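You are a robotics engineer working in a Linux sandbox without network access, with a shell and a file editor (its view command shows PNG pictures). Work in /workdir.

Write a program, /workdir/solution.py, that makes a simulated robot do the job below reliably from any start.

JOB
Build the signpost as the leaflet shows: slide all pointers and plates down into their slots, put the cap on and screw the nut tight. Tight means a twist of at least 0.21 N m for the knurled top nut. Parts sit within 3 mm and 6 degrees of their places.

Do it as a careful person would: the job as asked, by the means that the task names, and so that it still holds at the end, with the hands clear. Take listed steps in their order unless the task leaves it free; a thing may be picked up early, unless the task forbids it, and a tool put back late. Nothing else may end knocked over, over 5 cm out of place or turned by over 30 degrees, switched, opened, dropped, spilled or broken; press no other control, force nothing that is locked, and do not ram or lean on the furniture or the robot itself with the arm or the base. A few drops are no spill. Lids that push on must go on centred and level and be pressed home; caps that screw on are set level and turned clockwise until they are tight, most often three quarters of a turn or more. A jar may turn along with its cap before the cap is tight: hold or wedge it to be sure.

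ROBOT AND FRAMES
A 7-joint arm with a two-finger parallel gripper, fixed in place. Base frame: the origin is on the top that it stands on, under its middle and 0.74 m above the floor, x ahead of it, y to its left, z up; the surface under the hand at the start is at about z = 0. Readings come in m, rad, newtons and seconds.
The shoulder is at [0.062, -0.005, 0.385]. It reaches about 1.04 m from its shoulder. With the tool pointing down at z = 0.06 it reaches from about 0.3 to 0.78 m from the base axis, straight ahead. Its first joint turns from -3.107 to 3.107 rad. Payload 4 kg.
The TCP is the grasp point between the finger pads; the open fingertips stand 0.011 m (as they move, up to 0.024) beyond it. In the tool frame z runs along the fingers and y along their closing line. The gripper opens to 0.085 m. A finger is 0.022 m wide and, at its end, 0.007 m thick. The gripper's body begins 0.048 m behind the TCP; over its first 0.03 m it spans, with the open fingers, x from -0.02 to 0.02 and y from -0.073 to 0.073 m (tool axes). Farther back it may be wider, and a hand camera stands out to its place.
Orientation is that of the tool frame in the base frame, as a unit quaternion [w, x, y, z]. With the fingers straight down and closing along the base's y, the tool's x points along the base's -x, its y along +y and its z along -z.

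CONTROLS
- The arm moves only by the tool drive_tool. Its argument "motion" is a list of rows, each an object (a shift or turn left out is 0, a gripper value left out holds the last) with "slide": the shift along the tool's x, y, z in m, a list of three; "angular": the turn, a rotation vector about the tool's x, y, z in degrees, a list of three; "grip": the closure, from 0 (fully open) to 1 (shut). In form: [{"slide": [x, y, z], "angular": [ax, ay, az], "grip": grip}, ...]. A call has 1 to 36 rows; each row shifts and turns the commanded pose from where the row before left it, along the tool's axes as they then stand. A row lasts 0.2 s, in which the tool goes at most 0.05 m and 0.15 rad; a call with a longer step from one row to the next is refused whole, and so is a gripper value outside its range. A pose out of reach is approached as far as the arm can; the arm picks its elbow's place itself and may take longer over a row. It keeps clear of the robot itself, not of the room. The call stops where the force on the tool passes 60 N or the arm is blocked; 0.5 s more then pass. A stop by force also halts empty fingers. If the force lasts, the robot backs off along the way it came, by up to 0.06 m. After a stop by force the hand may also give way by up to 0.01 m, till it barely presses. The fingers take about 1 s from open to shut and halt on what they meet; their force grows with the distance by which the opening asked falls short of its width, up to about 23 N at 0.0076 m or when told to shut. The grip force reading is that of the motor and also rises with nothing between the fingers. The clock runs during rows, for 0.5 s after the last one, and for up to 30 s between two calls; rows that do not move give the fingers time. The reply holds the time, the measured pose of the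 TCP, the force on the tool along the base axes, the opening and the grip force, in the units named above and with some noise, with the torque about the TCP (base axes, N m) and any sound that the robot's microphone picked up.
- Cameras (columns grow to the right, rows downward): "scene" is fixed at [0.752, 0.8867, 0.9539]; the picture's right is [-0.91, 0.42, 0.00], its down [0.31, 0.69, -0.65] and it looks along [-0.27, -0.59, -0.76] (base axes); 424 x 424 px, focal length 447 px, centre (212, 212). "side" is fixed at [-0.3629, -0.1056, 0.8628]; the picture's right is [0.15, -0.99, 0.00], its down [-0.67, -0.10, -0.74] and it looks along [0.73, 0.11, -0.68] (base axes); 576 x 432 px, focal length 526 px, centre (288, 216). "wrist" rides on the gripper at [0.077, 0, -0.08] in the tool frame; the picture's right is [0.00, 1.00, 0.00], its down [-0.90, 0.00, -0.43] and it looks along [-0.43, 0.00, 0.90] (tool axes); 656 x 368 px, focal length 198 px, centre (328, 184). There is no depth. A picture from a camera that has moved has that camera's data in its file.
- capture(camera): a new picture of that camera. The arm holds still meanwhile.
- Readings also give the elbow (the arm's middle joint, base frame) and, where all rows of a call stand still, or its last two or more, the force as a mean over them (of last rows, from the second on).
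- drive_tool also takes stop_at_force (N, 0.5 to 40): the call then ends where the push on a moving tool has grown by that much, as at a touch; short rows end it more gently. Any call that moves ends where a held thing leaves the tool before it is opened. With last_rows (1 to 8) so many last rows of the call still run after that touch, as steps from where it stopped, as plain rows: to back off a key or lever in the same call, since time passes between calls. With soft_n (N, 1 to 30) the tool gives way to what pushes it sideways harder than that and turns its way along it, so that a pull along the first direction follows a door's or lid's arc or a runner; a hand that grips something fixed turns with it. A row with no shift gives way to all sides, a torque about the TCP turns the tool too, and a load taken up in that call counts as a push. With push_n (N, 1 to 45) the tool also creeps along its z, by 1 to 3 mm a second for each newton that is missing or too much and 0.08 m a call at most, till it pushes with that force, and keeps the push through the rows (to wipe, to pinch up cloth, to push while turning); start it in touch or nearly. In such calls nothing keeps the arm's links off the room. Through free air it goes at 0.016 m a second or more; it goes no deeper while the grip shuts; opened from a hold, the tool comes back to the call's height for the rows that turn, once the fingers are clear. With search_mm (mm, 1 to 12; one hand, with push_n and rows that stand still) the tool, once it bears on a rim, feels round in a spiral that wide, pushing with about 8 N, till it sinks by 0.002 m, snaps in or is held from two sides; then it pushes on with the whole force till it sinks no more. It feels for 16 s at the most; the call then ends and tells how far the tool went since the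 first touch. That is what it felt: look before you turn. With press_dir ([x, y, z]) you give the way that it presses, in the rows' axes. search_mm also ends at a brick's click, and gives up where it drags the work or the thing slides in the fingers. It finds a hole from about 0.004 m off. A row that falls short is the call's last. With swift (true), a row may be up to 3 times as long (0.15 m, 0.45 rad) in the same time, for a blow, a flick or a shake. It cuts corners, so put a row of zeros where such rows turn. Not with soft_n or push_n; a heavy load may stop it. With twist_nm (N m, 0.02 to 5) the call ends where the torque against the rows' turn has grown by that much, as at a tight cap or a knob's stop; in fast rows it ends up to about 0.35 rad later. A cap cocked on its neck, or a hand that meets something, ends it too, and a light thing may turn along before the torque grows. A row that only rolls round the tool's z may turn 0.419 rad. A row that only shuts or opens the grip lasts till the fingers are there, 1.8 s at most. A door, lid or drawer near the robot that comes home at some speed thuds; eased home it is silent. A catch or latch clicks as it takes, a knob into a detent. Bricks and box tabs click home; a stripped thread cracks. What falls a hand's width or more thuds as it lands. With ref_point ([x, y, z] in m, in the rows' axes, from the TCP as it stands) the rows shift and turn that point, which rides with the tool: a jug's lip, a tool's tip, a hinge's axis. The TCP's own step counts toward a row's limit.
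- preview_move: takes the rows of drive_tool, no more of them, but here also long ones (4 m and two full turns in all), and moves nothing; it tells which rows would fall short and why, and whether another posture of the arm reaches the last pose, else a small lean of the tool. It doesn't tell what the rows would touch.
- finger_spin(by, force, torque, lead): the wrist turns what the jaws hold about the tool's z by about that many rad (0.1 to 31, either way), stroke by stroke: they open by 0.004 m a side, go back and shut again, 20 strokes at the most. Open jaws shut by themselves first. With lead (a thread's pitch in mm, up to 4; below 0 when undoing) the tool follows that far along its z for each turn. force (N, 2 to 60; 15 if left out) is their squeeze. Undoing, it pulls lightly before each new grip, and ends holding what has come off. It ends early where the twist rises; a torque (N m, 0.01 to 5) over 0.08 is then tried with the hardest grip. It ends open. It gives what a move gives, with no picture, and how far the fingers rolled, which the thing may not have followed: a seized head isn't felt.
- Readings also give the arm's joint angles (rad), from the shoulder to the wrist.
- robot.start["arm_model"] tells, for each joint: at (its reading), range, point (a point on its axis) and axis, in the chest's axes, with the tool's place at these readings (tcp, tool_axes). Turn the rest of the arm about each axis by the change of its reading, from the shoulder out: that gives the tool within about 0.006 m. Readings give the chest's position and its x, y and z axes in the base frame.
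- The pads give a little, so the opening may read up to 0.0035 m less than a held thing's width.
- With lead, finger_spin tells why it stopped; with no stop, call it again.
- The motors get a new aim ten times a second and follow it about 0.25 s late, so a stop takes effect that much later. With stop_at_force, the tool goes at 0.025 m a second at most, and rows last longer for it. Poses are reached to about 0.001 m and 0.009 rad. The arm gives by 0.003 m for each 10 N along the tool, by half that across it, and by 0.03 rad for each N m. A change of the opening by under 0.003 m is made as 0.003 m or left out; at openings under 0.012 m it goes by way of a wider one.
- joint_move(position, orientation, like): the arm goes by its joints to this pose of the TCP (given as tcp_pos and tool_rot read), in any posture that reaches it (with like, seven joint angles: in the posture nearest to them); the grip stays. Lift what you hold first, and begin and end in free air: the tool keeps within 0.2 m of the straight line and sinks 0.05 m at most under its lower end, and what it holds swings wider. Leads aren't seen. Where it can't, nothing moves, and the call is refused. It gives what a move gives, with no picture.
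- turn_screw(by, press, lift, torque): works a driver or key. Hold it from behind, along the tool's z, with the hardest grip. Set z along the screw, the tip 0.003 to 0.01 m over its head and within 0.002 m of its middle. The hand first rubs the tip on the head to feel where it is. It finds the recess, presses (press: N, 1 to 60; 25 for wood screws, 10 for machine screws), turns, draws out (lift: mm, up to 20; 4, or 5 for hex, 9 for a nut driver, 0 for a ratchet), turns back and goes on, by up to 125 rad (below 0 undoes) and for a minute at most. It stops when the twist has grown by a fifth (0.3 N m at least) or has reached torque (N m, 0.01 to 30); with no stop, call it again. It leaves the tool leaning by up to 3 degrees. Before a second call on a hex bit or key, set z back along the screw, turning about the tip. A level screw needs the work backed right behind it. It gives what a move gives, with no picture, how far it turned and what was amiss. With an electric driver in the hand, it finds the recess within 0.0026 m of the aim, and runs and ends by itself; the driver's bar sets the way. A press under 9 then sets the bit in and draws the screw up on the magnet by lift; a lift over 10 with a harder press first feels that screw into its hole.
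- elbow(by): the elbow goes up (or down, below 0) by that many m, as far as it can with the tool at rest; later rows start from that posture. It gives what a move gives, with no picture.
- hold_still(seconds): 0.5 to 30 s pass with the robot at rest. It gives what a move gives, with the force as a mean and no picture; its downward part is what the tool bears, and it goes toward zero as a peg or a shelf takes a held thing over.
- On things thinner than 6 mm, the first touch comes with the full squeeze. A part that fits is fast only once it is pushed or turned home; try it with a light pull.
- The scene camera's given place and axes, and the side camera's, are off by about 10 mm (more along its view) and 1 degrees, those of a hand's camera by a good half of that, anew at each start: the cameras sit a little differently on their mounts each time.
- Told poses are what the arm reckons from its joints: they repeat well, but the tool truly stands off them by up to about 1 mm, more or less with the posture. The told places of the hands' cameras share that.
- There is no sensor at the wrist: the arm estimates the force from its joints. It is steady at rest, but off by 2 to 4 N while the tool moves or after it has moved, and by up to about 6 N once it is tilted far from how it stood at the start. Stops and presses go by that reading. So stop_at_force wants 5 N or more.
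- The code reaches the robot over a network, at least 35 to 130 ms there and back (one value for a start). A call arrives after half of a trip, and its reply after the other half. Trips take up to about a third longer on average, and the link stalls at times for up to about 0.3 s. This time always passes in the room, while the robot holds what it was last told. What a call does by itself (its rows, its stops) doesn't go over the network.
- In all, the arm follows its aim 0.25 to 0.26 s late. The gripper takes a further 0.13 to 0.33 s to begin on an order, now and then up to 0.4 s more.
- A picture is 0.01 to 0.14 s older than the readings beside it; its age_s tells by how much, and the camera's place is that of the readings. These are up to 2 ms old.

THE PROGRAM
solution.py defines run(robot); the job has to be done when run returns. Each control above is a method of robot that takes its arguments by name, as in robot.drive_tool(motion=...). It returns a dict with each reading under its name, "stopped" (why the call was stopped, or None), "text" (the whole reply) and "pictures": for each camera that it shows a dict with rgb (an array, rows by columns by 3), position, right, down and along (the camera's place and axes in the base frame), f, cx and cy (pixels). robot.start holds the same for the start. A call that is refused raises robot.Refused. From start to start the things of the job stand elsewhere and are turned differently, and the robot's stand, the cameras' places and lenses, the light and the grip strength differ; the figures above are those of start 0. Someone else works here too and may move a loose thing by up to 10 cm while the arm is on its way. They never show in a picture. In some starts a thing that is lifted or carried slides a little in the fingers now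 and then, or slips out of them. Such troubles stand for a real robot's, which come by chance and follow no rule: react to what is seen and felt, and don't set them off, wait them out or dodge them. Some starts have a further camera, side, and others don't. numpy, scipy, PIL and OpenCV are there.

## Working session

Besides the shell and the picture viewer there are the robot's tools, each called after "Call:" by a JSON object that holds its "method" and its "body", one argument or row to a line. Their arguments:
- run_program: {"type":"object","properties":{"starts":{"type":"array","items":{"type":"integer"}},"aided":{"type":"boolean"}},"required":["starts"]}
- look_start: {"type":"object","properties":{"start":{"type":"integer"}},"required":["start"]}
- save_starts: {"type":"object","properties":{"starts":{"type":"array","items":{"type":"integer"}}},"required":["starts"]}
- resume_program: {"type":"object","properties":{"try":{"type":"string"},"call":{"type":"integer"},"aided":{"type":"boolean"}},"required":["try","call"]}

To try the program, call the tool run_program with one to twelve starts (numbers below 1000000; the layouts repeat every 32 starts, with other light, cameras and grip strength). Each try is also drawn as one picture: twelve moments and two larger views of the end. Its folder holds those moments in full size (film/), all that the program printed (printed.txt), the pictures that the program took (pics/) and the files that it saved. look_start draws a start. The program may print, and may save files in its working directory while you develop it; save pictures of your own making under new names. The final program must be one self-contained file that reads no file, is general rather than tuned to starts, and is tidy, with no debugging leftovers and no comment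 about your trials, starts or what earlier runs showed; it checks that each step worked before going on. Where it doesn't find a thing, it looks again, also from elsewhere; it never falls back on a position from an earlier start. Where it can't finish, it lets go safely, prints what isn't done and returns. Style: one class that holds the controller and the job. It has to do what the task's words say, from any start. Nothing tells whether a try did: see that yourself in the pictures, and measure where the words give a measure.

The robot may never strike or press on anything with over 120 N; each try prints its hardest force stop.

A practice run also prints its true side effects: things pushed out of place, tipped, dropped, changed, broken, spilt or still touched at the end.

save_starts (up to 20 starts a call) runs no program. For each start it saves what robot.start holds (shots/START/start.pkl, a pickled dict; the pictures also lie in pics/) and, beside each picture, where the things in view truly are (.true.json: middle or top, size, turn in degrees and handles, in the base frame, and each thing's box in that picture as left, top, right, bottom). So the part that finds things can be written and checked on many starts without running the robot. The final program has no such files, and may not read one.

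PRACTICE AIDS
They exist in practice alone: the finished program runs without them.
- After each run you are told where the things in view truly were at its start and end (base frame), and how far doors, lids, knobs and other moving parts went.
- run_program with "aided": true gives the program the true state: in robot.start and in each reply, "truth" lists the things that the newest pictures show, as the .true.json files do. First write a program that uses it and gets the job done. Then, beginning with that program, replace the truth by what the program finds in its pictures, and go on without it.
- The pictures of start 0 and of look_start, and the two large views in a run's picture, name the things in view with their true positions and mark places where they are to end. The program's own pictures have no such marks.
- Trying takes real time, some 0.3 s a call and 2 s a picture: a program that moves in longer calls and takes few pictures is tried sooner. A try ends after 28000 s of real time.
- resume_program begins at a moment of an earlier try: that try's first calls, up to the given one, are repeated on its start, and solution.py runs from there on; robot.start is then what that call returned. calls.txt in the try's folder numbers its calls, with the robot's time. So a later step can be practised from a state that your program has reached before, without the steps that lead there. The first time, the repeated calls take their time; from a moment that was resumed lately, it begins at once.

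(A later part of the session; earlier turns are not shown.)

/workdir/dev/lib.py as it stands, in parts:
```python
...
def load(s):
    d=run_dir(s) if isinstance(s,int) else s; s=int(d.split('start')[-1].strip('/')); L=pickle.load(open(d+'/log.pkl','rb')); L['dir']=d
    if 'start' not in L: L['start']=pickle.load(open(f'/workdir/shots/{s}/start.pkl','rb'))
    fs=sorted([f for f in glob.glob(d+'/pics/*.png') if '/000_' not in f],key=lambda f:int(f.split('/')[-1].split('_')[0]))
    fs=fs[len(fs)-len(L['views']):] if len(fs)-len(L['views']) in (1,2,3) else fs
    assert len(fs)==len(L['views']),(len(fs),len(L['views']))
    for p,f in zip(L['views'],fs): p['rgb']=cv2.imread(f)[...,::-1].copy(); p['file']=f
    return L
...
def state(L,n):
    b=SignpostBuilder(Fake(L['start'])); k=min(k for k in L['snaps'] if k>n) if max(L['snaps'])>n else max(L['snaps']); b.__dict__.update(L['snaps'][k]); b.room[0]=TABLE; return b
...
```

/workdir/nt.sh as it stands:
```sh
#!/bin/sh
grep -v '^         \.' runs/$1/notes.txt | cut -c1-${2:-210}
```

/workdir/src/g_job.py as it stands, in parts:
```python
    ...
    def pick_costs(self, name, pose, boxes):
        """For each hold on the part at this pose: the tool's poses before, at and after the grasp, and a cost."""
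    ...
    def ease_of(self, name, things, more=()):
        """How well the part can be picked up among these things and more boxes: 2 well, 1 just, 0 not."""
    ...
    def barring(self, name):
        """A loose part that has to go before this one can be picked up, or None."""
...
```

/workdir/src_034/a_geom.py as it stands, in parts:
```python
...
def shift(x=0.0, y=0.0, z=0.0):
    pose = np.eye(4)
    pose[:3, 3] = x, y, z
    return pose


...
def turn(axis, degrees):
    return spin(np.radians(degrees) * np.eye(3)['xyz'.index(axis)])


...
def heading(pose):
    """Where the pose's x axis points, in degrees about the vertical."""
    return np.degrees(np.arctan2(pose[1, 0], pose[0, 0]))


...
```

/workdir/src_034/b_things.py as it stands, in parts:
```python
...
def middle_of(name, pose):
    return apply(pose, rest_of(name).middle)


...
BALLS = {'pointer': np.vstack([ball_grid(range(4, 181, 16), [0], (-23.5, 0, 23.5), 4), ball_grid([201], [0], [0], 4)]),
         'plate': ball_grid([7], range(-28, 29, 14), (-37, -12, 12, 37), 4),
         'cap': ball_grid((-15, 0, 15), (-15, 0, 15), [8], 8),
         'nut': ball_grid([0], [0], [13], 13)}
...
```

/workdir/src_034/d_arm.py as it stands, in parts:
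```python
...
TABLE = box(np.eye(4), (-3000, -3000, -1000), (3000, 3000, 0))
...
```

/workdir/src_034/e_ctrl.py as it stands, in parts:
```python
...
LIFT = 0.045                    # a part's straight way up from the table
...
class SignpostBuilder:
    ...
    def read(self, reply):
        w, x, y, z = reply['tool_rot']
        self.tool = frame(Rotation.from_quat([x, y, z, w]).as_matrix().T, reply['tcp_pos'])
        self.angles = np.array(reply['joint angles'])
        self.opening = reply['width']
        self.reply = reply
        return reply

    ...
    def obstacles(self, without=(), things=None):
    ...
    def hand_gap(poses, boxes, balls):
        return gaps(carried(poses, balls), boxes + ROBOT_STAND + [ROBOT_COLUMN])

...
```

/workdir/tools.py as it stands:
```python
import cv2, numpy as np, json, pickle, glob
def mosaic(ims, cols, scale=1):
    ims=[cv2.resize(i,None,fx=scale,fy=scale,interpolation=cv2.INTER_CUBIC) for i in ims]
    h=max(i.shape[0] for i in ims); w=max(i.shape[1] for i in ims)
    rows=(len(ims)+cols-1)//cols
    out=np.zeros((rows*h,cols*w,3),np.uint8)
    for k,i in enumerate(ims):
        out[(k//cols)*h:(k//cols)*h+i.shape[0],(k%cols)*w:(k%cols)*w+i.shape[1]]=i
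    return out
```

View /workdir/runs/052_start119/film.png

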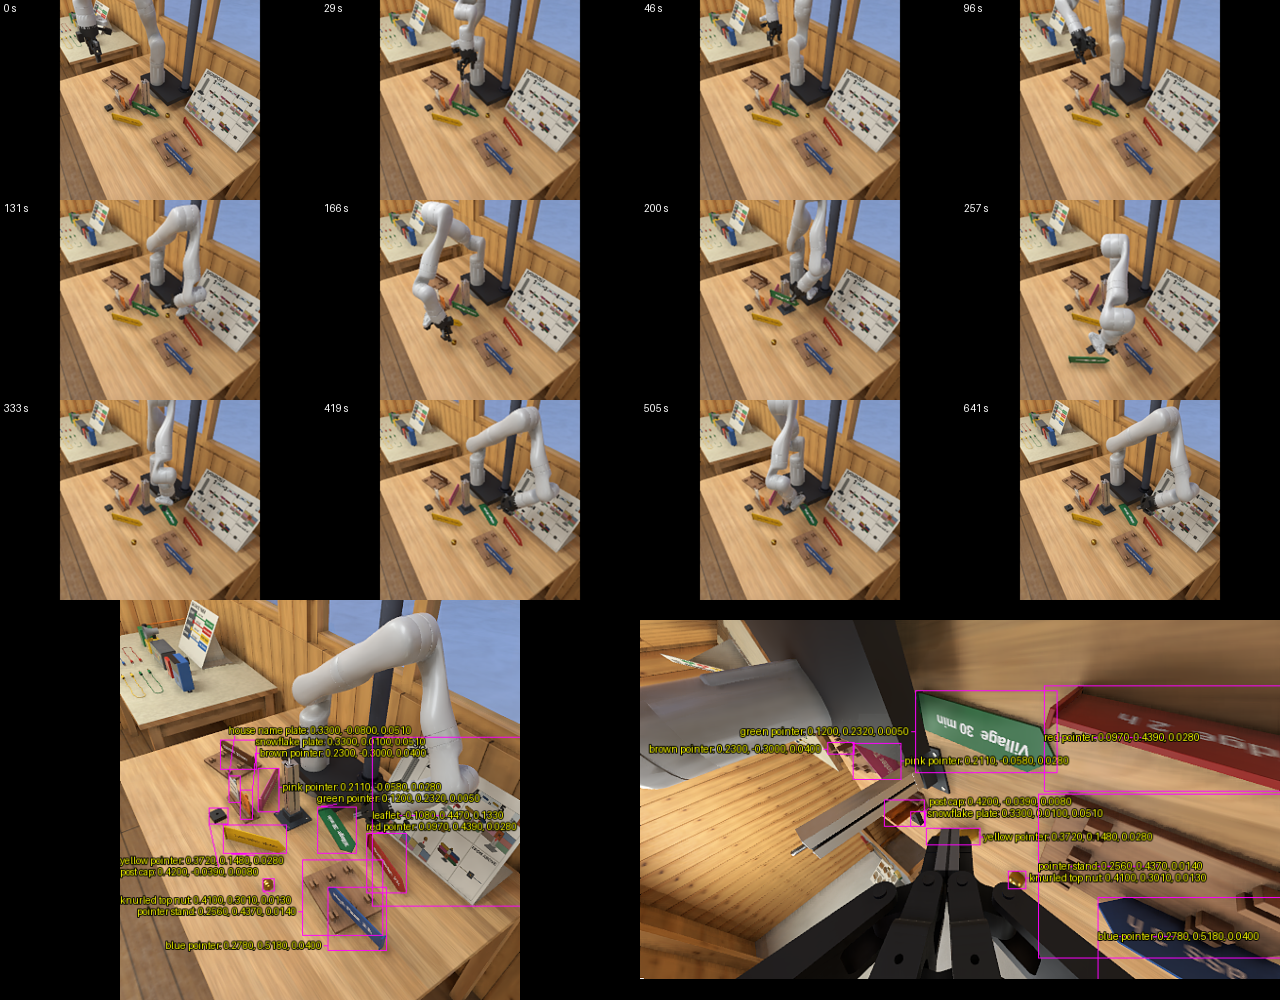

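```bash
cd /workdir && export OMP_NUM_THREADS=1 OPENBLAS_NUM_THREADS=1 && cat > tmp/a119.py <<'E'
exec(open('dev/lib.py').read())
L=load('runs/052_start119')
b=state(L,122)
for n,p in b.things.items(): print(n, np.round(middle_of(n,p),3), round(heading(p)), np.round(p[2,:3],2))
name='green pointer'
print('ease',b.ease_of(name,b.things))
print('ease alone',b.ease_of(name,{name:b.things[name]}))
print('barring',b.barring(name))
pose=b.things[name]
boxes=b.obstacles([name])
chains,costs=b.pick_costs(name,pose,boxes)
print(np.isfinite(costs).sum())
chains,costs=b.pick_costs(name,pose,b.obstacles([name],{}))
print(np.isfinite(costs).sum())
others=[x for x in boxes if x is not TABLE]
print(b.hand_gap([shift(z=up) for up in (0,0.03,LIFT)]@pose,others,BALLS['pointer']))
for side,length in product(range(0,360,30),(0.03,0.06,0.09)):
    way=turn('z',side)[:3,0]
    path=np.array([shift(*share*length*way)@pose for share in (0,.3,.6,1)])
    room=b.hand_gap(path,others,BALLS['pointer'])
    print(side,length,np.round(room*1000,1), b.ease_of(name,{**b.things,name:path[-1]}))
E
python tmp/a119.py
```

```text
leaflet [-0.11   0.447 -0.   ] 92 [-0.  0.  1.]
green pointer [0.119 0.23  0.005] 80 [-0.03  1.   -0.05]
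red pointer [0.097 0.436 0.03 ] 79 [0.   0.02 1.  ]
pink pointer [ 0.21  -0.058  0.03 ] -137 [0.01 0.01 1.  ]
blue pointer [0.276 0.516 0.043] -85 [0.01 0.01 1.  ]
yellow pointer [0.371 0.147 0.029] 128 [0.01 0.   1.  ]
snowflake plate [0.328 0.01  0.051] 0 [-0.05  0.01  1.  ]
house name plate [ 0.328 -0.079  0.052] -1 [-0.03 -0.    1.  ]
plate stand [ 0.328 -0.035  0.   ] 90 [0. 0. 1.]
brown pointer [ 0.229 -0.298  0.043] -74 [-0.01  0.01  1.  ]
post cap [ 0.417 -0.038  0.011] 92 [-0.01  0.01  1.  ]
knurled top nut [0.409 0.3   0.012] 120 [0. 0. 1.]
first rack [ 0.255 -0.288  0.   ] -78 [0. 0. 1.]
second rack [ 0.249  0.435 -0.   ] 85 [0. 0. 1.]
ease 0
ease alone 0
barring None
0
0
[-0.01261472 -0.04261472 -0.04503228]
0 0.03 [-12.6 -12.6 -12.6 -12.6] 0
0 0.06 [-12.6 -12.6  -9.   -9.7] 2
0 0.09 [-12.6 -12.6  -9.7  -9.7] 2
30 0.03 [-12.6 -12.6 -12.6 -12.6] 0
30 0.06 [-12.6 -12.6 -12.6  -5.7] 2
30 0.09 [-12.6 -12.6  -5.7  -7.5] 2
60 0.03 [-12.6 -12.6 -12.6 -12.6] 0
60 0.06 [-12.6 -12.6 -12.6 -12.6] 0
60 0.09 [-12.6 -12.6 -12.6  -6.8] 2
90 0.03 [-12.6 -12.6 -12.6 -12.6] 0
90 0.06 [-12.6 -12.6 -12.6 -12.6] 0
90 0.09 [-12.6 -12.6 -12.6  -5.3] 2
120 0.03 [-12.6 -12.6 -12.6 -12.6] 0
120 0.06 [-12.6 -12.6 -12.6 -12.6] 0
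120 0.09 [-12.6 -12.6 -12.6 -12.6] 0
150 0.03 [-12.6 -12.6 -12.6 -12.6] 0
150 0.06 [-12.6 -12.6 -12.6 -12.6] 0
150 0.09 [-12.6 -12.6 -12.6 -12.6] 0
180 0.03 [-12.6 -12.6 -12.6 -12.6] 0
180 0.06 [-12.6 -12.6 -12.6 -12.6] 0
180 0.09 [-12.6 -12.6 -12.6 -12.6] 0
210 0.03 [-12.6 -12.6 -12.6 -12.6] 0
210 0.06 [-12.6 -12.6 -12.6 -12.6] 0
210 0.09 [-12.6 -12.6 -12.6 -12.6] 0
240 0.03 [-12.6 -12.6 -12.6 -12.6] 0
240 0.06 [-12.6 -12.6 -12.6 -12.6] 0
240 0.09 [-12.6 -12.6 -12.6 -12.6] 0
270 0.03 [-12.6 -12.6 -12.6 -12.6] 0
270 0.06 [-12.6 -12.6 -12.6 -12.6] 0
270 0.09 [-12.6 -12.6 -12.6 -12.6] 0
300 0.03 [-12.6 -12.6 -12.6 -12.6] 0
300 0.06 [-12.6 -12.6 -12.6 -12.6] 0
300 0.09 [-12.6 -12.6 -12.6  -9.9] 1
330 0.03 [-12.6 -12.6 -12.6 -12.6] 0
330 0.06 [-12.6 -12.6 -12.6  -9.9] 2
330 0.09 [-12.6 -12.6  -9.9 -10.3] 0
```

```bash
cd /workdir && ./nt.sh 052_start115 190 | sed -n 1,200p
```

```text
[  27|  64] 12 post [0.4666 0.3113] 44.9 lens [ -0.4   0.1 -11.1   0.5  -0.5  -0.1]
[  47| 299] 23 survey
[  95| 339] 32 post [0.4666 0.3113] 44.9 lens [ -0.1   0.1 -11.2   0.5  -0.6  -0.1]
[  95| 367] 32 in the way of green pointer : knurled top nut
[ 113| 389] 38 locate knurled top nut d[0 0 0] yaw-0 tilt0/0 0.85 
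[ 129| 408] 46  picked (x0 z26 l-0) last [0.76, 1, 0.74]
[ 139| 431] 54  gauge (x0 z26 l-0) w 0.0296 [-0.8  0.1  0.3 -0.  -0.  -0. ] d[-1  0  0] yaw0 tilt0/0 m 0.79
[ 148| 444] 59  let go
[ 148| 444] 59  parked
[ 148| 459] 59 in the way of green pointer : blue pointer
[ 167| 479] 64 locate blue pointer d[0 1 0] yaw-0 tilt4/4 0.74 0.72/0.48
[ 184| 496] 71  picked (x90 z25 l-10* tip) last [0.68, 1, 0.81]
[ 197| 517] 80  gauge (x90 z25 l-10* tip) w 0.004 [-1.   0.1  0.4  0.   0.4  0. ] d[ 0  0 -2] yaw-0 tilt0/0 m 0.83
[ 205| 525] 85  let go
[ 205| 525] 85  parked
[ 229| 560] 92 locate green pointer d[ 0  0 -1] yaw-1 tilt0/0 0.76 0.75/0.61
[ 248| 577] 100  picked (x-3 z19 l-60* edge) last [0.85, 1, 0.87]
[ 248| 580] 100   explored 3
[ 262| 597] REFUSED joint_move it found no way there; nothing moved from [-0.41  1.06 -1.09  1.4  -0.47  1.3   2.  ] to [-0.23  1.26 -0.32  2.08 -0.52  1.5   2.76] [0.158 0.18  0.296]
[ 262| 598] 104   explored 2
[ 262| 598] REFUSED joint_move it found no way there; nothing moved from [-0.41  1.06 -1.09  1.4  -0.47  1.3   2.  ] to [-0.81  1.1  -0.96  2.06 -0.95  1.88  2.64] [0.282 0.096 0.585]
[ 270| 612] 112  gauge (x-3 z19 l-60* edge) w 0.0137 [ 0.3  0.   0.2  0.2 -0.1 -0.1] d[0 0 0] yaw0 tilt0/0 m 0.83
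[ 276| 619] call 115 drive_tool STOPPED stopped in row 8: the force on the tool changed by as much as was asked; the commanded pose now lies on the row's line, as far along as the tool got
[ 279| 621] 117  let go
[ 279| 621] 117  parked
[ 291| 639] 124 locate green pointer d[ 0  0 -1] yaw0 tilt0/0 0.83 0.73/0.58
[ 315| 664] 132  picked (x42 z19 l10) last [0.78, 1, 0.68]
[ 327| 684] 142  gauge (x42 z19 l10) w 0.004 [-0.7  0.2  0.7  0.   0.3  0. ] d[1 1 0] yaw-0 tilt0/0 m 0.73
[ 337| 698] 155   steps 9 sight [0.2 0.3] [0.2 0.2] [ 0.1 -0. ]
[ 344| 707] 158  let go
[ 350| 712] 161 height green pointer -1 d[0 1 2] yaw-0 tilt0/1
[ 369| 749] 167 locate brown pointer d[0 1 3] yaw-1 tilt83/83 0.55 0.50/0.73
[ 390| 773] 177  picked (x2 z0 l0* T) last [0.64, 1, 0.74]
[ 393| 784] call 178 joint_move STOPPED the held thing left the tool; the commanded pose is now the measured one
[ 393| 784] 178 SETBACK the arm stopped: the held thing left the tool @ build fetch park go_to_best travel swing
[ 411| 815] 184 locate brown pointer d[-1  0 -1] yaw0 tilt81/81 0.56 0.55/0.79
[ 430| 836] 193  picked (x2 z0 l0* T) last [0.69, 1, 0.78]
[ 444| 863] 202  gauge (x2 z0 l0* T) w 0.004 [ 0.2  0.   1.1  0.   0.1 -0. ] d[30 32 16] yaw-24 tilt0/10 m 0.05
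[ 448| 867] call 204 drive_tool STOPPED stopped in row 7: the held thing left the tool; the commanded pose is now the measured one
[ 448| 867] 204 SETBACK the brown pointer is not in the hand @ build fetch park check_grip
[ 506| 962] 229 survey | brown 0.13 d[-81  61  27] yaw7 tilt1/90
[ 537|1005] 244 survey | brown 0.28 d[ 2  3 -3] yaw3 tilt96/90
[ 579|1059] call 260 POSTURE [ 1.16  0.04  0.    2.1   0.    1.07 -0.11] [ 1.04  0.04 -0.12  2.1   0.01  1.07 -0.12]
[ 579|1079] 261 survey | brown 0.07 d[303 478  23] yaw87 tilt2/90
[ 614|1129] 276 survey | brown 0.06 d[578 875  24] yaw-8 tilt3/90
[ 657|1186] 293 survey | brown 0.24 d[0 5 2] yaw0 tilt93/90
[ 657|1186] 293 SETBACK the brown pointer was not found @ build fetch locate
[ 686|1233] 304 survey | brown 0.12 d[-4 12 30] yaw178 tilt1/90
[ 721|1279] 320 survey | brown 0.05 None
[ 738|1304] 330 survey | brown 0.28 d[ 2  8 13] yaw-2 tilt82/90
[ 774|1347] call 344 POSTURE [ 1.15  0.04  0.    2.1   0.    1.07 -0.1 ] [ 1.03  0.04 -0.12  2.1   0.01  1.07 -0.11]
[ 774|1353] 345 survey | brown 0.14 d[723 980   5] yaw4 tilt81/90
[ 812|1405] 362 survey | brown 0.17 d[287 479  17] yaw100 tilt84/90
[ 825|1419] 367 SETBACK the brown pointer was not found @ build fetch locate
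[ 852|1460] 379 survey | brown 0.13 d[-21  -1   9] yaw176 tilt86/90
[ 885|1504] 394 survey | brown 0.20 d[ 4 12 11] yaw5 tilt93/90
[ 916|1544] 404 locate brown pointer d[ 0  0 -1] yaw0 tilt91/90 0.57 0.80/0.56
[ 937|1563] 412  picked (x95 z0 l-0* edge) last [0.58, 1, 0.86]
[ 953|1586] 422  gauge (x95 z0 l-0* edge) w 0.0547 [-0.3  0.1  1.1  0.   0.1  0. ] d[1 0 0] yaw-153 tilt90/90 m 0.92
[ 959|1593] call 425 drive_tool STOPPED stopped in row 8: the force on the tool changed by as much as was asked; the commanded pose now lies on the row's line, as far along as the tool got
[ 962|1596] 427  let go
[ 962|1596] 427  parked
[ 975|1611] 435 locate brown pointer d[0 0 0] yaw82 tilt90/90 0.8 0.79/0.59
[ 978|1614] 436   explored 3
[ 996|1631] 445  picked (x55 z19 l30) last [0.7, 2, None]
[1010|1653] 454  gauge (x55 z19 l30) w 0.004 [-0.   0.1  1.   0.  -0.1  0. ] d[0 0 1] yaw0 tilt0/0 m 0.71
[1020|1670] 467   steps 9 sight [0.1 0.2] [ 0.1 -0.1] [0.  0.3]
[1028|1681] call 468 drive_tool STOPPED stopped in row 35: the force on the tool changed by as much as was asked; the commanded pose now lies on the row's line, as far along as the tool got
[1031|1684] 470  let go
[1038|1691] 474 height brown pointer -2 d[0 1 2] yaw-0 tilt0/1
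[1054|1711] 479 locate red pointer d[ 0  0 -1] yaw0 tilt0/0 0.83 0.77/0.55
[1067|1724] 486  picked (x72 z19 l20) last [0.85, 1, 0.83]
[1075|1737] 493  gauge (x72 z19 l20) w 0.004 [-0.1  0.1  1.3  0.   0.1  0. ] d[ 0  0 -1] yaw0 tilt0/0 m 0.87
[1084|1745] 498  let go
[1084|1745] 498  parked
[1093|1755] 503 locate red pointer d[0 0 0] yaw0 tilt0/0 0.85 0.76/0.55
[1106|1769] 510  picked (x42 z19 l10) last [0.77, 1, 0.66]
[1119|1793] 519  gauge (x42 z19 l10) w 0.004 [-0.9  0.1  0.8  0.   0.3  0. ] d[0 1 5] yaw0 tilt0/4 m 0.8
[1131|1812] 533   steps 10 sight [-0.1 -0.1] [0.2 0.1] [0.1 0.2]
[1132|1814] call 534 drive_tool STOPPED stopped in row 5: the force on the tool changed by as much as was asked; the commanded pose now lies on the row's line, as far along as the tool got
[1139|1825] 541  gauge (x42 z19 l10) w 0.004 [-2.4  0.1  1.7  0.   4.2  0. ] d[ 0  1 -1] yaw-0 tilt4/4 m 0.8
[1147|1837] 553   steps 8 sight [0.2 0.2] [-0.   0.2] [0.3 0. ]
[1155|1845] 556  let go
[1159|1849] 559 height red pointer -1 d[0 0 2] yaw-0 tilt0/1
[1171|1865] 563 locate pink pointer d[0 0 1] yaw-0 tilt73/73 0.75 0.74/0.42
[1186|1882] 570  picked (x95 z0 l-0* edge) last [0.82, 1, 0.79]
[1200|1905] 579  gauge (x95 z0 l-0* edge) w 0.0547 [ 0.5  0.2  1.1 -0.  -0.1  0. ] d[1 0 0] yaw-40 tilt90/90 m 0.84
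[1205|1910] call 582 drive_tool STOPPED stopped in row 8: the force on the tool changed by as much as was asked; the commanded pose now lies on the row's line, as far along as the tool got
[1208|1912] 584  let go
[1208|1912] 584  parked
[1222|1926] 592 locate pink pointer d[ 0  0 -1] yaw74 tilt90/90 0.79 0.72/0.42
[1238|1941] 600  picked (x55 z19 l30) last [0.79, 2, None]
[1246|1952] REFUSED joint_move it found no way there; nothing moved from [ 1.54 -0.12  0.89  1.75  0.02  0.94  0.15] to [ 1.47  0.29  1.13  2.22 -1.07  0.51  1.25] [0.419 0.264 0.303]
[1246|1953] 603   explored 2
[1248|1954] call 604 POSTURE [ 1.75  0.03  0.92  1.83 -0.1   1.11  0.2 ] [ 1.59  0.03  0.76  1.83 -0.1   1.11  0.19]
[1256|1967] 611  gauge (x55 z19 l30) w 0.004 [-3.4  0.1  5.3  0.   0.2  0. ] d[-1  0 -2] yaw0 tilt0/4 m 0.51
[1266|1983] 624   steps 9 sight [0.2 0.1] [0.2 0.2] [-0.   0.1]
[1267|1985] call 625 drive_tool STOPPED stopped in row 3: the force on the tool changed by as much as was asked; the commanded pose now lies on the row's line, as far along as the tool got
[1274|1997] 632  gauge (x55 z19 l30) w 0.004 [-3.6  0.1 -0.3 -0.  10.   0. ] d[0 0 2] yaw0 tilt10/10 m 0.47
[1283|2011] 644   steps 8 sight [-0.1  0.2] [-0.1  0.3] [-0.1 -0.1]
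[1292|2023] 647  let go
[1299|2029] 651 height pink pointer -2 d[0 0 2] yaw-0 tilt0/1
[1309|2042] 655 locate blue pointer d[ 0  0 -1] yaw-0 tilt0/0 0.81 0.71/0.46
[1323|2057] 662  picked (x42 z19 l-0) last [0.81, 1, 0.77]
[1338|2081] 671  gauge (x42 z19 l-0) w 0.004 [-0.8  0.1  0.8 -0.   0.   0. ] d[0 1 0] yaw-0 tilt0/0 m 0.85
[1347|2096] 684   steps 9 sight [0.1 0.2] [0.  0.3] [0.2 0.1]
[1353|2104] 687  let go
[1358|2108] 690 height blue pointer 0.0 d[0 0 2] yaw-0 tilt0/1
[1372|2127] 694 locate yellow pointer d[ 0  0 -1] yaw-0 tilt0/0 0.86 0.70/0.48
[1398|2151] 702  picked (x42 z19 l-0) last [0.81, 1, 0.76]
[1414|2174] 711  gauge (x42 z19 l-0) w 0.004 [-1.3  0.1 -0.7  0.   0.7  0. ] d[-1 -1  3] yaw-0 tilt1/2 m 0.79
[1432|2204] 728   steps 13 sight [-0.1  0.1] [-0.1 -0. ] [ 0.1 -0. ]
[1435|2208] call 729 drive_tool STOPPED stopped in row 9: the force on the tool changed by as much as was asked; the commanded pose now lies on the row's line, as far along as the tool got
[1442|2219] 736  gauge (x42 z19 l-0) w 0.004 [-1.2  0.  -0.6 -0.   1.   0. ] d[-1  0  2] yaw-0 tilt1/2 m 0.82
[1460|2244] 754   steps 14 sight [-0.3 -0.1] [-0.2 -0. ] [0.  0.2]
[1463|2247] call 755 drive_tool STOPPED stopped in row 9: the force on the tool changed by as much as was asked; the commanded pose now lies on the row's line, as far along as the tool got
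[1476|2267] 764  gauge (x42 z19 l-0) w 0.004 [-1.9  0.1  0.2  0.   3.8  0. ] d[0 1 1] yaw0 tilt3/3 m 0.67
[1479|2272] call 766 drive_tool STOPPED stopped in row 7: the force on the tool changed by as much as was asked; the commanded pose now lies on the row's line, as far along as the tool got
[1482|2275] 768  let go
[1482|2275] 768  parked
[1482|2275] 768 SETBACK the yellow pointer would not go in @ build fit_in
[1492|2289] 773 locate yellow pointer d[0 0 0] yaw-0 tilt100/100 0.64 0.56/0.80
[1514|2308] 781  picked (x95 z0 l-0* edge) last [0.82, 1, 0.76]
[1521|2318] call 783 joint_move STOPPED the held thing left the tool; the commanded pose is now the measured one
[1521|2318] 783 SETBACK the arm stopped: the held thing left the tool @ build fetch park go_to_best travel swing
[1536|2340] 789 locate yellow pointer d[0 0 0] yaw0 tilt90/90 0.73 0.52/0.75
[1551|2354] call 794 drive_tool STOPPED stopped in row 6: the force on the tool changed by as much as was asked; the commanded pose now lies on the row's line, as far along as the tool got
[1551|2354] 795 SETBACK the hand met something on its way to the yellow pointer @ build fetch pick
[1563|2368] 800 locate yellow pointer d[0 0 0] yaw0 tilt89/90 0.69 0.49/0.41
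[1576|2380] call 806 drive_tool STOPPED stopped in row 6: the force on the tool changed by as much as was asked; the commanded pose now lies on the row's line, as far along as the tool got
[1577|2381] 807 SETBACK the hand met something on its way to the yellow pointer @ build fetch pick
[1588|2395] 812 locate yellow pointer d[0 0 0] yaw0 tilt90/90 0.69 0.39/0.48
[1602|2408] call 818 drive_tool STOPPED stopped in row 7: the force on the tool changed by as much as was asked; the commanded pose now lies on the row's line, as far along as the tool got
[1602|2409] 819 SETBACK the hand met something on its way to the yellow pointer @ build fetch pick
[1619|2427] 825 locate yellow pointer d[0 0 0] yaw0 tilt90/90 0.69 0.46/0.38
[1633|2440] call 832 drive_tool STOPPED stopped in row 7: the force on the tool changed by as much as was asked; the commanded pose now lies on the row's line, as far along as the tool got
[1634|2441] 833 SETBACK the hand met something on its way to the yellow pointer @ build fetch pick
[1646|2456] 838 locate yellow pointer d[0 0 0] yaw0 tilt90/90 0.69 0.45/0.38
[1659|2467] call 845 drive_tool STOPPED stopped in row 7: the force on the tool changed by as much as was asked; the commanded pose now lies on the row's line, as far along as the tool got
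[1660|2468] 846 SETBACK the hand met something on its way to the yellow pointer @ build fetch pick
[1672|2483] 851 locate yellow pointer d[0 0 0] yaw0 tilt90/90 0.69 0.44/0.37
[1687|2496] call 858 drive_tool STOPPED stopped in row 7: the force on the tool changed by as much as was asked; the commanded pose now lies on the row's line, as far along as the tool got
[1688|2497] 859 SETBACK the hand met something on its way to the yellow pointer @ build fetch pick
[1700|2512] 864 locate yellow pointer d[0 0 0] yaw0 tilt90/90 0.7 0.45/0.39
[1718|2530] 872  picked (x135 z0 l-0* edge) last [0.7, 1, 0.67]
[1722|2537] call 873 joint_move STOPPED the held thing left the tool; the commanded pose is now the measured one
[1722|2537] 873 SETBACK the arm stopped: the held thing left the tool @ build fetch park go_to_best travel swing
[1736|2557] 879 locate yellow pointer d[4 1 2] yaw-1 tilt90/90 0.64 0.45/0.48
[1757|2575] 887  picked (x155 z0 l-0* edge) last [0.49, 1, 0.45]
[1775|2605] 897  gauge (x155 z0 l-0* edge) w 0.0547 [ 1.8  0.2  5.3  0.   1.  -0.1] d[ 2 -1 -1] yaw43 tilt90/90 m 0.86
[1781|2612] call 900 drive_tool STOPPED stopped in row 8: the force on the tool changed by as much as was asked; the commanded pose now lies on the row's line, as far along as the tool got
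[1784|2615] 902  let go
[1784|2615] 902  parked
[1796|2628] 909 locate yellow pointer d[0 0 0] yaw-6 tilt90/90 0.89 0.76/0.51
[1800|2631] 910   explored 2
[1815|2646] 918  picked (x55 z19 l30) last [0.89, 2, None]
[1827|2665] 928  gauge (x55 z19 l30) w 0.004 [0.1 0.1 1.  0.1 0.4 0.1] d[-1  0  5] yaw-0 tilt0/4 m 0.57
[1847|2696] 949   steps 17 sight [0. 0.] [0.1 0.3] [0.5 0.1]
[1849|2698] call 950 drive_tool STOPPED stopped in row 3: the force on the tool changed by as much as was asked; the commanded pose now lies on the row's line, as far along as the tool got
[1854|2707] 957  gauge (x55 z19 l30) w 0.004 [-4.4  0.1 -1.7  0.  14.2 -0. ] d[-1  0  4] yaw-0 tilt14/14 m 0.42
[1869|2731] 966  gauge (x55 z19 l30) w 0.004 [-4.1  0.  -1.8  0.  13.7 -0. ] d[-1  0  4] yaw0 tilt1/0 m 0.37
[1874|2737] call 969 drive_tool STOPPED stopped in row 6: the force on the tool changed by as much as was asked; the commanded pose now lies on the row's line, as far along as the tool got
[1877|2740] 971  let go
[1877|2740] 971  parked
[1877|2740] 971 SETBACK the yellow pointer would not go in @ build fit_in
[1890|2756] 977 locate yellow pointer d[0 0 0] yaw-0 tilt0/0 0.86 0.72/0.48
[1905|2772] 984  picked (x42 z19 l-0) last [0.74, 1, 0.66]
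[1914|2786] 992  gauge (x42 z19 l-0) w 0.004 [-0.4  0.1 -0.5  0.1 -0.1  0. ] d[-1  0  1] yaw-0 tilt1/0 m 0.77
[1921|2799] 1003   steps 7 sight [-0.2  0.1] [-0.2 -0.1] [0.  0.2]
[1927|2806] 1006  let go
[1932|2810] 1009 height yellow pointer -2 d[0 0 2] yaw-0 tilt0/1
[1951|2835] 1017 locate snowflake plate d[ 0 -1  0] yaw-172 tilt88/90 0.41 
[1960|2842] 1020 SETBACK the snowflake plate has been moved @ build fetch pick
[1971|2855] 1025 locate snowflake plate d[ 0  0 -1] yaw-45 tilt90/90 0.52 
[1982|2864] 1030 SETBACK the snowflake plate has been moved @ build fetch pick
[1993|2877] 1035 locate snowflake plate d[0 0 0] yaw-45 tilt90/90 0.54 
[2003|2886] 1040 SETBACK the snowflake plate has been moved @ build fetch pick
[2014|2898] 1045 locate snowflake plate d[0 0 0] yaw-151 tilt90/90 0.54 
[2024|2907] 1050 SETBACK the snowflake plate has been moved @ build fetch pick
[2035|2919] 1055 locate snowflake plate d[0 0 0] yaw-35 tilt90/90 0.52 
[2046|2928] 1060 SETBACK the snowflake plate has been moved @ build fetch pick
[2057|2941] 1065 locate snowflake plate d[0 0 0] yaw-66 tilt90/90 0.54 
[2068|2950] 1070 SETBACK the snowflake plate has been moved @ build fetch pick
[2078|2964] 1075 locate snowflake plate d[0 0 0] yaw-6 tilt90/90 0.5 
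[2089|2973] 1080 SETBACK the snowflake plate has been moved @ build fetch pick
[2100|2987] 1085 locate snowflake plate d[0 0 0] yaw-83 tilt90/90 0.58 
[2111|2996] 1090 SETBACK the snowflake plate has been moved @ build fetch pick
[2121|3008] 1095 locate snowflake plate d[0 0 0] yaw-35 tilt90/90 0.53 
[2132|3017] 1100 SETBACK the snowflake plate has been moved @ build fetch pick
[2143|3031] 1105 locate snowflake plate d[0 0 0] yaw-94 tilt90/90 0.53 
[2154|3040] 1110 SETBACK the snowflake plate has been moved @ build fetch pick
[2164|3053] 1115 locate snowflake plate d[0 0 0] yaw-30 tilt90/90 0.55 
[2175|3063] 1120 SETBACK the snowflake plate has been moved @ build fetch pick
[2186|3076] 1125 locate snowflake plate d[ 0  0 -1] yaw-25 tilt90/90 0.54 
[2197|3086] 1130 SETBACK the snowflake plate has been moved @ build fetch pick
[2207|3099] 1135 locate snowflake plate d[ 0  0 -1] yaw-36 tilt90/90 0.55 
[2218|3109] 1140 SETBACK the snowflake plate has been moved @ build fetch pick
[2229|3122] 1145 locate snowflake plate d[0 0 0] yaw-165 tilt90/90 0.53 
[2240|3132] 1150 SETBACK the snowflake plate has been moved @ build fetch pick
[2250|3146] 1155 locate snowflake plate d[0 0 0] yaw-14 tilt90/90 0.55 
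```

View /workdir/runs/052_start115/film.png

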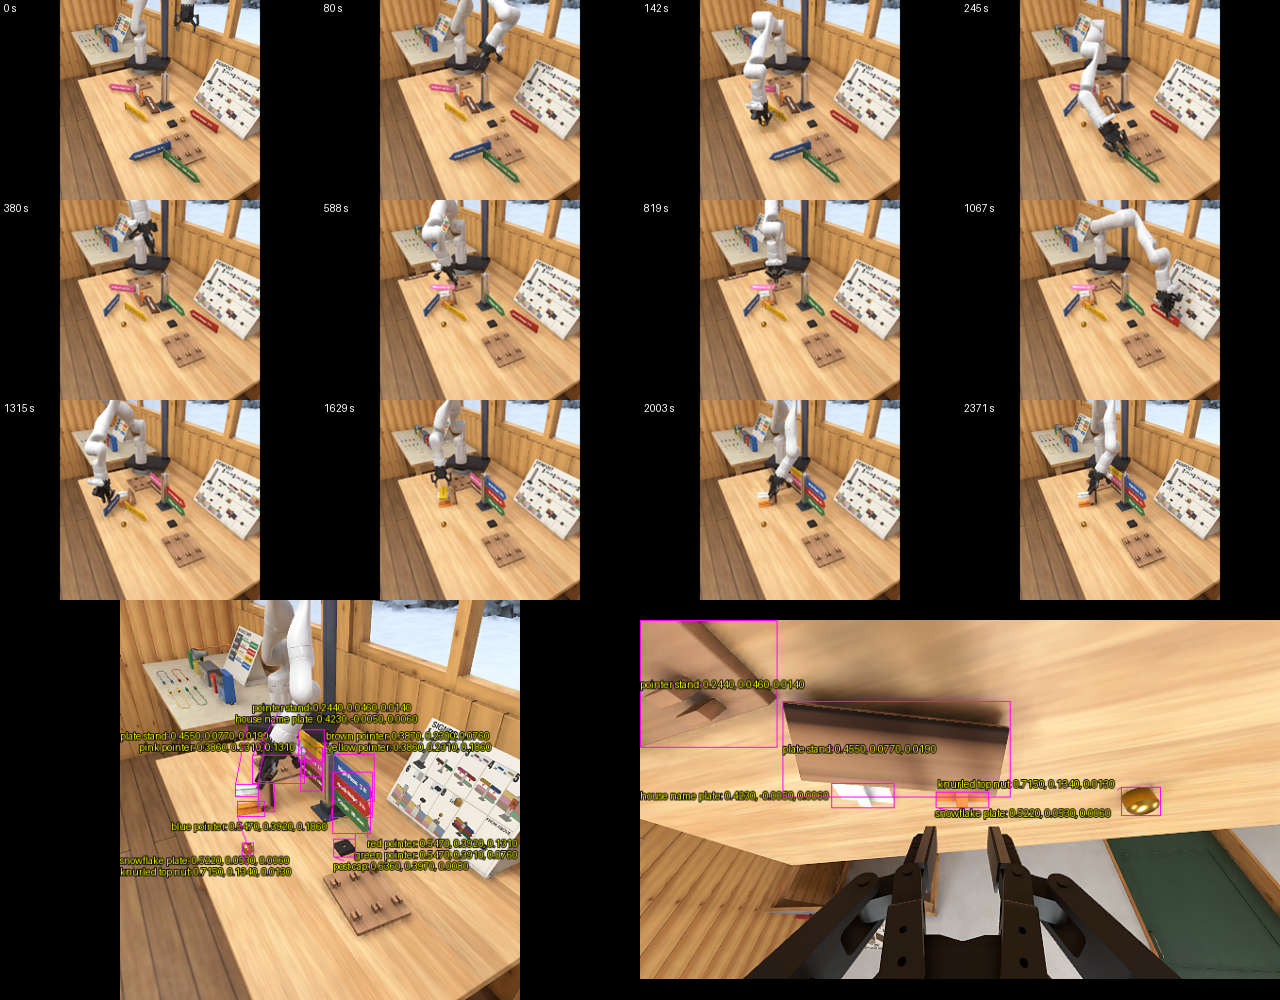

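```bash
cd /workdir && cat src/c_vision.py | sed -n 1,330p
```

```text
# ---------------------------------------------------------------- pictures

def make_view(picture):
    """A picture with its camera, and a mask of the pixels that count."""
    rgb = picture['rgb'].astype(np.float32)
    pose = frame([picture['right'], picture['down'], picture['along']], picture['position'])
    return SimpleNamespace(rgb=rgb, pose=pose, focal=picture['f'], tool=None,
                           centre=np.array([picture['cx'] - 0.5, picture['cy'] - 0.5]),
                           clear=np.ones(rgb.shape[:2], np.float32), maps={})


def project(view, points):
    local = apply(inverse(view.pose), points)
    depth = local[..., 2:]
    return np.where(depth > 0.005, local[..., :2] / np.maximum(depth, 0.005) * view.focal + view.centre, -1e4)


def lookup(image, pixels):
    """The image's values at these pixels, zero outside it."""
    flat = pixels.reshape(-1, 2).astype(np.float32)
    padded = np.resize(flat, (len(flat) // 1024 + 1, 1024, 2))
    values = cv2.remap(image, padded, None, cv2.INTER_LINEAR)
    return values.reshape(-1, *image.shape[2:])[:len(flat)].reshape(*pixels.shape[:-1], *image.shape[2:])


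def paint(mask, view, point_sets, value):
    """Fill the outlines of convex point sets into a mask."""
    for points in point_sets:
        depth = apply(inverse(view.pose), points)[:, 2] - 0.01
        ahead, behind = points[depth > 0], points[depth <= 0]
        share = depth[depth > 0, None] / (depth[depth > 0, None] - depth[depth <= 0])
        cuts = ahead[:, None] + share[..., None] * (behind - ahead[:, None])
        if len(ahead):
            pixels = project(view, np.vstack([ahead, cuts.reshape(-1, 3)]))
            cv2.fillConvexPoly(mask, cv2.convexHull(np.round(pixels * 16).astype(np.int32)), value, shift=4)
    return mask


def tints(view):
    """Per pixel: redness, blueness and brightness (log ratios), measured against the wood in the picture."""
    if 'tints' not in view.maps:
        level = np.log(view.rgb + 8)
        red, green, blue = level.transpose(2, 0, 1)
        wood = level[(red > green + 0.1) & (green > blue + 0.15) & (view.clear > 0)]
        wood = wood if len(wood) > 500 else level.reshape(-1, 3)
        red, green, blue = (level - np.median(wood[wood[:, 1] >= np.median(wood[:, 1])], axis=0)).transpose(2, 0, 1)
        view.maps['tints'] = np.dstack([red - green, blue - green, green])
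    return view.maps['tints']


def ramp(value, low, high):
    return np.clip((value - low) / (high - low), 0, 1)


# Colours, as tests on a pixel's redness r, blueness b and brightness v.
COLOURS = {
    'green': lambda r, b, v: ramp(r + 0.4 * b, -0.15, -0.3) * ramp(b, 0.3, 0.15) * ramp(r, -0.1, -0.22),
    'blue': lambda r, b, v: ramp(b - r, 0.55, 0.85) * ramp(b, 0.35, 0.5) * ramp(r, 0.05, -0.1),
    'pink': lambda r, b, v: ramp(r, 0.08, 0.25) * ramp(b - 0.25 * r, 0.15, 0.3),
    'red': lambda r, b, v: ramp(r + 0.5 * b, 0.2, 0.38) * ramp(b - 0.25 * r, 0.22, 0.1) * ramp(b, -0.5, -0.35),
    'yellow': lambda r, b, v: ramp(b, -0.25, -0.5) * ramp(r + 0.3 * b, 0.08, -0.02) * ramp(r, -0.25, -0.15),
    'orange': lambda r, b, v: (ramp(b - 0.35 * ramp(v, -0.7, 0), -0.22, -0.45) * ramp(r + 0.25 * b, 0.1, 0.2)
                               * ramp(r + 0.5 * b, 0.5, 0.35)),
    'brown': lambda r, b, v: (ramp(r, -0.05, 0.03) * ramp(b, -0.5, -0.35) * ramp(r + 0.5 * b, 0.32, 0.22)
                              * ramp(v - r, -0.4, -1.1)),
    'black': lambda r, b, v: ramp(v, -0.3, -0.55) * ramp(b - r, 0.15, 0.35) * ramp(b, 0.52, 0.42) * ramp(b, 0.05, 0.15),
    'white': lambda r, b, v: ramp(v, -0.75, -0.45) * ramp(b - r, 0.1, 0.25) * ramp(b - r, 0.8, 0.65) * ramp(r, 0.1, 0),
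    'walnut': lambda r, b, v: ramp(r + 0.6 * b - 0.15 * v, 0.04, 0.17) * ramp(np.hypot(r - 0.1, b), 0.3, 0.2),
    'dark': lambda r, b, v: ramp(v, -0.2, -0.5) * ramp(b - r, 0.4, 0.6) * ramp(b - r, 1.25, 1.05),
    'grey': lambda r, b, v: ramp(v, -0.7, -0.4) * ramp(b - r, 0.2, 0.4)}


def shade(view, name):
    """How much each pixel looks like this colour, 0 to 1."""
    if name not in view.maps:
        like = COLOURS[name](*tints(view).transpose(2, 0, 1))
        if name == 'brown':                     # brown wood is all around, but only the pointer bears letters
            like = 0.5 * like + 2 * brown_lettering(view)
        view.maps[name] = (like * view.clear).astype(np.float32)
    return view.maps[name]


def brown_lettering(view):
    """How much each pixel looks like white print on a dark, warm ground."""
    red, blue, bright = cv2.GaussianBlur(tints(view), (0, 0), 0.7).transpose(2, 0, 1)
    disc = cv2.getStructuringElement(cv2.MORPH_ELLIPSE, (13, 13))
    paler, brighter = (cv2.morphologyEx(level, cv2.MORPH_TOPHAT, disc) for level in (blue - red, bright))
    ground = cv2.morphologyEx(red, cv2.MORPH_CLOSE, disc)
    return (ramp(paler, 0.1, 0.3) * ramp(brighter, 0.15, 0.4) * ramp(bright - brighter, -0.35, -0.55)
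            * ramp(ground, 0, 0.06) * ramp(ground, 0.45, 0.35) * ramp(blue - red, -0.15, 0.05))


def slopes(view):
    """The colour gradient's structure tensor (xx, xy, yy), squashed so that every clear edge counts alike."""
    if 'slopes' not in view.maps:
        smooth = cv2.GaussianBlur(np.sqrt(view.rgb), (0, 0), 1.0)
        dx, dy = (cv2.Sobel(smooth, -1, *order, scale=1 / 8) for order in ((1, 0), (0, 1)))
        tensor = np.dstack([(dx * dx).sum(2), (dx * dy).sum(2), (dy * dy).sum(2)])
        view.maps['slopes'] = tensor / (tensor[..., :1] + tensor[..., 2:] + 0.3) * view.clear[..., None]
    return view.maps['slopes']


def seen_edges(view, shape, pose, screens=()):
    """The shape's edge points that this view shows: in its own frame, as pixels, and the edges' normals."""
    eye = view.pose[:3, 3]
    if not len(shape.points):                   # a round shape has no edges but its outline
        pixels = project(view, apply(pose, shape.corners[0]))
        ring = cv2.convexHull(pixels.astype(np.float32), returnPoints=False).ravel()
        ring = np.r_[ring, ring[0]]
        run = np.r_[0, np.linalg.norm(np.diff(pixels[ring], axis=0), axis=1).cumsum()]
        own = np.array([np.interp(np.arange(48) / 48 * run[-1], run, values) for values in shape.corners[0][ring].T]).T
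        pixels = project(view, apply(pose, own))
        normals = unit(np.roll(pixels, 1, axis=0) - np.roll(pixels, -1, axis=0))[:, ::-1] * [1, -1]
        shown = lookup(view.clear, pixels) > 0.99
        return own[shown], pixels[shown], normals[shown]
    points = apply(pose, shape.points)
    pixels = project(view, points)
    along = project(view, points + shape.along @ pose[:3, :3].T * 1e-3) - pixels
    scale = view.focal * 1e-3 / np.linalg.norm(points - eye, axis=1)
    shown = (lookup(view.clear, pixels) > 0.99) & (np.linalg.norm(along, axis=1) > 0.1 * scale)
    for other, place in [(shape, pose), *screens]:
        shown &= ~blocked(other, place, eye, points, 0.997)
    return shape.points[shown], pixels[shown], unit(along[shown])[:, ::-1] * [1, -1]


def on_edge(view, pixels, normals):
    """How clearly the picture has an edge with these normals at these pixels (1 at best)."""
    tensor, (nx, ny) = lookup(slopes(view), pixels), normals.T
    across = tensor[..., 0] * nx * nx + 2 * tensor[..., 1] * nx * ny + tensor[..., 2] * ny * ny
    return 1.5 * across - 0.5 * (tensor[..., 0] + tensor[..., 2])


def edge_match(view, shape, pose, poses, screens=()):
    """For poses near the given one: the share of the shape's edges that lie on edges of the picture."""
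    own, _, normals = seen_edges(view, shape, pose, screens)
    if len(own) < 8:
        return np.zeros(len(poses))
    return on_edge(view, project(view, apply_each(poses, own)), normals).mean(1)


def explained(view, shape, pose):
    """How much of the picture's edges the shape accounts for at this pose, and in how many places it should."""
    _, pixels, normals = seen_edges(view, shape, pose)
    if not len(pixels):
        return 0, 1
    single = np.unique((pixels / 2).round(), axis=0, return_index=True)[1]
    return (on_edge(view, pixels[single], normals[single]) - 0.25).sum(), len(single)


def profiles(image, pixels, normals, offsets):
    """The image along each normal, smoothed a little along the edge."""
    sideways = normals[:, None, None, ::-1] * [1, -1] * np.array([-0.8, 0, 0.8])[:, None]
    return lookup(image, pixels[:, None, None] + normals[:, None, None] * offsets[:, None, None] + sideways).mean(2)


def peak(strength, offsets, span):
    """Per row, the offset and the height of the strongest peak, with near ones preferred."""
    inner = strength[:, 1:-1]
    crest = (inner >= strength[:, :-2]) & (inner >= strength[:, 2:])
    best = (inner * crest * np.exp(-0.5 * (offsets[1:-1] / span) ** 2)).argmax(1) + 1
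    before, at, after = (strength[np.arange(len(best)), best + k] for k in (-1, 0, 1))
    part = np.clip(0.5 * (before - after) / np.minimum(before - 2 * at + after, -1e-6), -1, 1)
    return offsets[best] + part * (offsets[1] - offsets[0]), at * crest.any(1)


def sharp_edges(view, shape, pose, span, screens=()):
    """Pair the shape's edge points with the picture's edges within span pixels: points, pixels, normals, weights."""
    own, pixels, normals = seen_edges(view, shape, pose, screens)
    offsets = np.arange(-span - 1, span + 1.01, 0.25)
    colours = profiles(view.rgb, pixels, normals, offsets)
    found, height = peak(np.linalg.norm(colours[:, 6:] - colours[:, :-6], axis=2), offsets[3:-3], span)
    return own, pixels + normals * found[:, None], normals, ramp(height, 5, 30)


def misfit(view, pose, pairs):
    """The distances in pixels between the shape's edges at this pose and the edges they were paired with."""
    own, pixels, normals, _ = pairs
    return ((project(view, apply(pose, own)) - pixels) * normals).sum(1)


def adjust(errors, start, sigma, scale):
    """A few robust Gauss-Newton steps. errors(x) gives distances and their weights; x is held near 0 by sigma."""
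    x = np.array(start, float)
    for _ in range(3):
        error, weight = errors(x)
        rates = np.array([(errors(x + 1e-6 * e)[0] - error) / 1e-6 for e in np.eye(len(x))])
        weight = weight / (1 + (error / scale) ** 2) ** 2 / (3 * scale) ** 2
        x -= np.linalg.solve((rates * weight) @ rates.T + np.diag(sigma ** -2.0),
                             rates @ (weight * error) + x / sigma ** 2)
    return x


def fit(shape, pose, views, sigma, spans, pair=sharp_edges, about=None, start=np.zeros(6)):
    """Move the shape onto its edges in the views. sigma says how far it may shift and turn in the frame 'about'."""
    about = pose if about is None else about
    rest = inverse(about) @ pose
    sigma, step = np.maximum(sigma, 1e-6), start
    for span in spans:
        pairs = [pair(view, shape, about @ nudge(step) @ rest, span) for view in views]
        weights = np.concatenate([p[3] for p in pairs])

        def errors(x):
            moved = about @ nudge(x) @ rest
            return np.concatenate([misfit(v, moved, p) for v, p in zip(views, pairs)]), weights
        step = adjust(errors, step, sigma, 0.4 * span)
    return about @ nudge(step) @ rest


def grid_of(*ranges):
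    """All combinations of values, from (half width, step) pairs."""
    axes = [np.arange(-round(half / step), round(half / step) + 1) * step for half, step in ranges]
    return np.stack(np.meshgrid(*axes, indexing='ij'), -1).reshape(-1, len(axes))


def post_in(view, guess, reach, headings):
    """The post's pose as this one view has it, and how well it matches."""
    best = (-1, guess)
    pixel = (view.pose[2, 3] - POST_TOP) / view.focal
    offsets = grid_of((reach, pixel), (reach, pixel))
    for degrees in headings:
        pose = guess @ turn('z', degrees)
        poses = np.tile(pose, (len(offsets), 1, 1))
        poses[:, :2, 3] += offsets
        match = edge_match(view, POST, pose, poses)
        best = max(best, (match.max(), poses[match.argmax()]), key=lambda b: b[0])
    return best[1], best[0]


def post_sites(views):
    """Places on the table that look like the post's dark foot under its bright top, best first."""
    cell = 0.005
    ground = np.dstack(np.meshgrid(np.arange(-0.2, 0.85, cell), np.arange(-0.85, 0.85, cell)))
    radius = np.hypot(*np.meshgrid(*[np.arange(-20, 21) * cell] * 2))

    def ring(view, name, level, low, high):
        kernel = ((radius >= low) & (radius < high)).astype(np.float32)
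        plan = lookup(shade(view, name), project(view, np.insert(ground, 2, level, axis=2)))
        return cv2.filter2D(plan, -1, kernel / kernel.sum())

    total = 0
    for view in views:
        foot = ring(view, 'dark', 0.008, 0.02, 0.05) - 1.5 * ring(view, 'dark', 0.008, 0.07, 0.09)
        top = ring(view, 'grey', POST_TOP, 0, 0.018) - ring(view, 'grey', POST_TOP, 0.03, 0.05)
        votes = np.clip(foot, 0, 1) * (0.3 + np.clip(cv2.dilate(top, np.ones((3, 3))), 0, 1))
        total = total + votes * 0.3 + cv2.dilate(votes, np.ones((9, 9))) ** 2
    total[np.linalg.norm(ground, axis=2) < 0.18] = 0
    sites = []
    for _ in range(4):
        cell_at = np.unravel_index(total.argmax(), total.shape)
        sites.append((ground[cell_at], total[cell_at]))
        total[np.linalg.norm(ground - ground[cell_at], axis=2) < 0.1] = 0
    return sites


def calibrate(views, mount, post, rough):
    """From views all round the post: the camera's true pose on the hand, the post's, and how well they match.
    rough says that neither is known well enough yet to pair the post's edges with those of the pictures."""
    x, sigma = np.zeros(9), np.array([0.008, 0.008, 0.012, 0.01, 0.01, 0.01, 0.02, 0.02, 0.1])

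    def post_at(x):
        for view in views:
            view.pose = view.tool @ mount @ nudge(x[:6])
        return post @ nudge([x[6], x[7], 0, 0, 0, x[8]])

    if rough:
        ways = [[post_in(view, post @ turn('z', side), 0.014, (-4, -2, 0, 2, 4)) for view in views]
                for side in (0, 90, 180, 270)]
        alone = [pose for pose, _ in max(ways, key=lambda way: sum(match for _, match in way))]
        post, top = alone[0], POST.points[POST.points[:, 2] > 0.1][::4]
        marks = [project(view, apply(pose, top)) for view, pose in zip(views, alone)]

        def mark_errors(x):
            points = apply(post_at(x), top)
            error = np.concatenate([(project(view, points) - mark).ravel() for view, mark in zip(views, marks)])
            return error, np.ones(len(error))
        for scale in (20, 5, 2):
            x = adjust(mark_errors, x, sigma, scale)
    for span in (3, 3, 2, 1.5, 1.2, 1.2):
        pairs = [sharp_edges(view, POST, post_at(x), span) for view in views]
        weights = np.concatenate([p[3] for p in pairs])
        x = adjust(lambda x: (np.concatenate([misfit(view, post_at(x), p) for view, p in zip(views, pairs)]), weights),
                   x, sigma, 0.4 * span)
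    pose = post_at(x)
    return mount @ nudge(x[:6]), pose, np.mean([edge_match(view, POST, pose, pose[None])[0] for view in views])


def surround(view, shape, pose):
    """Points, in the shape's frame, that this view shows just outside its outline."""
    own, _, normals = seen_edges(view, shape, pose)
    points, eye = apply(pose, own), view.pose[:3, 3]
    width = 0.002 + 2 * np.linalg.norm(points - eye, axis=1, keepdims=True) / view.focal
    both = np.vstack([points + side * width * (normals @ view.pose[:3, :2].T) for side in (1, -1)])
    return apply(inverse(pose), both[~blocked(shape, pose, eye, both, np.inf)])


def shown_size(view, shape, pose):
    """How large the view shows the shape: the root of its unhidden area in pixels."""
    pixels = project(view, apply(pose, shape.core))
    share = lookup(view.clear, pixels).mean()
    if share < 0.3 or np.abs(pixels).max() > 3000:
        return 0
    area = cv2.contourArea(cv2.convexHull(pixels.astype(np.float32)))
    return share * np.sqrt(area + 0.5 * np.ptp(pixels, axis=0).max())


def best_views(views, shape, pose, count):
    sizes = [shown_size(view, shape, pose) for view in views]
    return [views[k] for k in np.argsort(sizes)[::-1][:count] if sizes[k] > 0]


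def contrast(views, shape, colour, pose, poses):
    """For poses near the given one: how much more the shape has of the colour than its surround."""
    sums = np.zeros((2, 2, len(poses)))
    for view in views:
        weight = np.sqrt(shown_size(view, shape, pose))
        for side, points in enumerate((shape.core, surround(view, shape, pose))):
            if len(points):
                pixels = project(view, apply_each(poses, points))
                sums[side] += [weight * lookup(image, pixels).mean(1) for image in (shade(view, colour), view.clear)]
    inside, outside = sums[:, 0] / (sums[:, 1] + 0.3)
    return inside - outside


def likeness(views, shape, colour, pose):
    """How well the views show the shape at this pose, by its colour and by its edges (about 1 at best)."""
    if not views:
        return 0
    edges = np.average([edge_match(view, shape, pose, pose[None])[0] for view in views],
```

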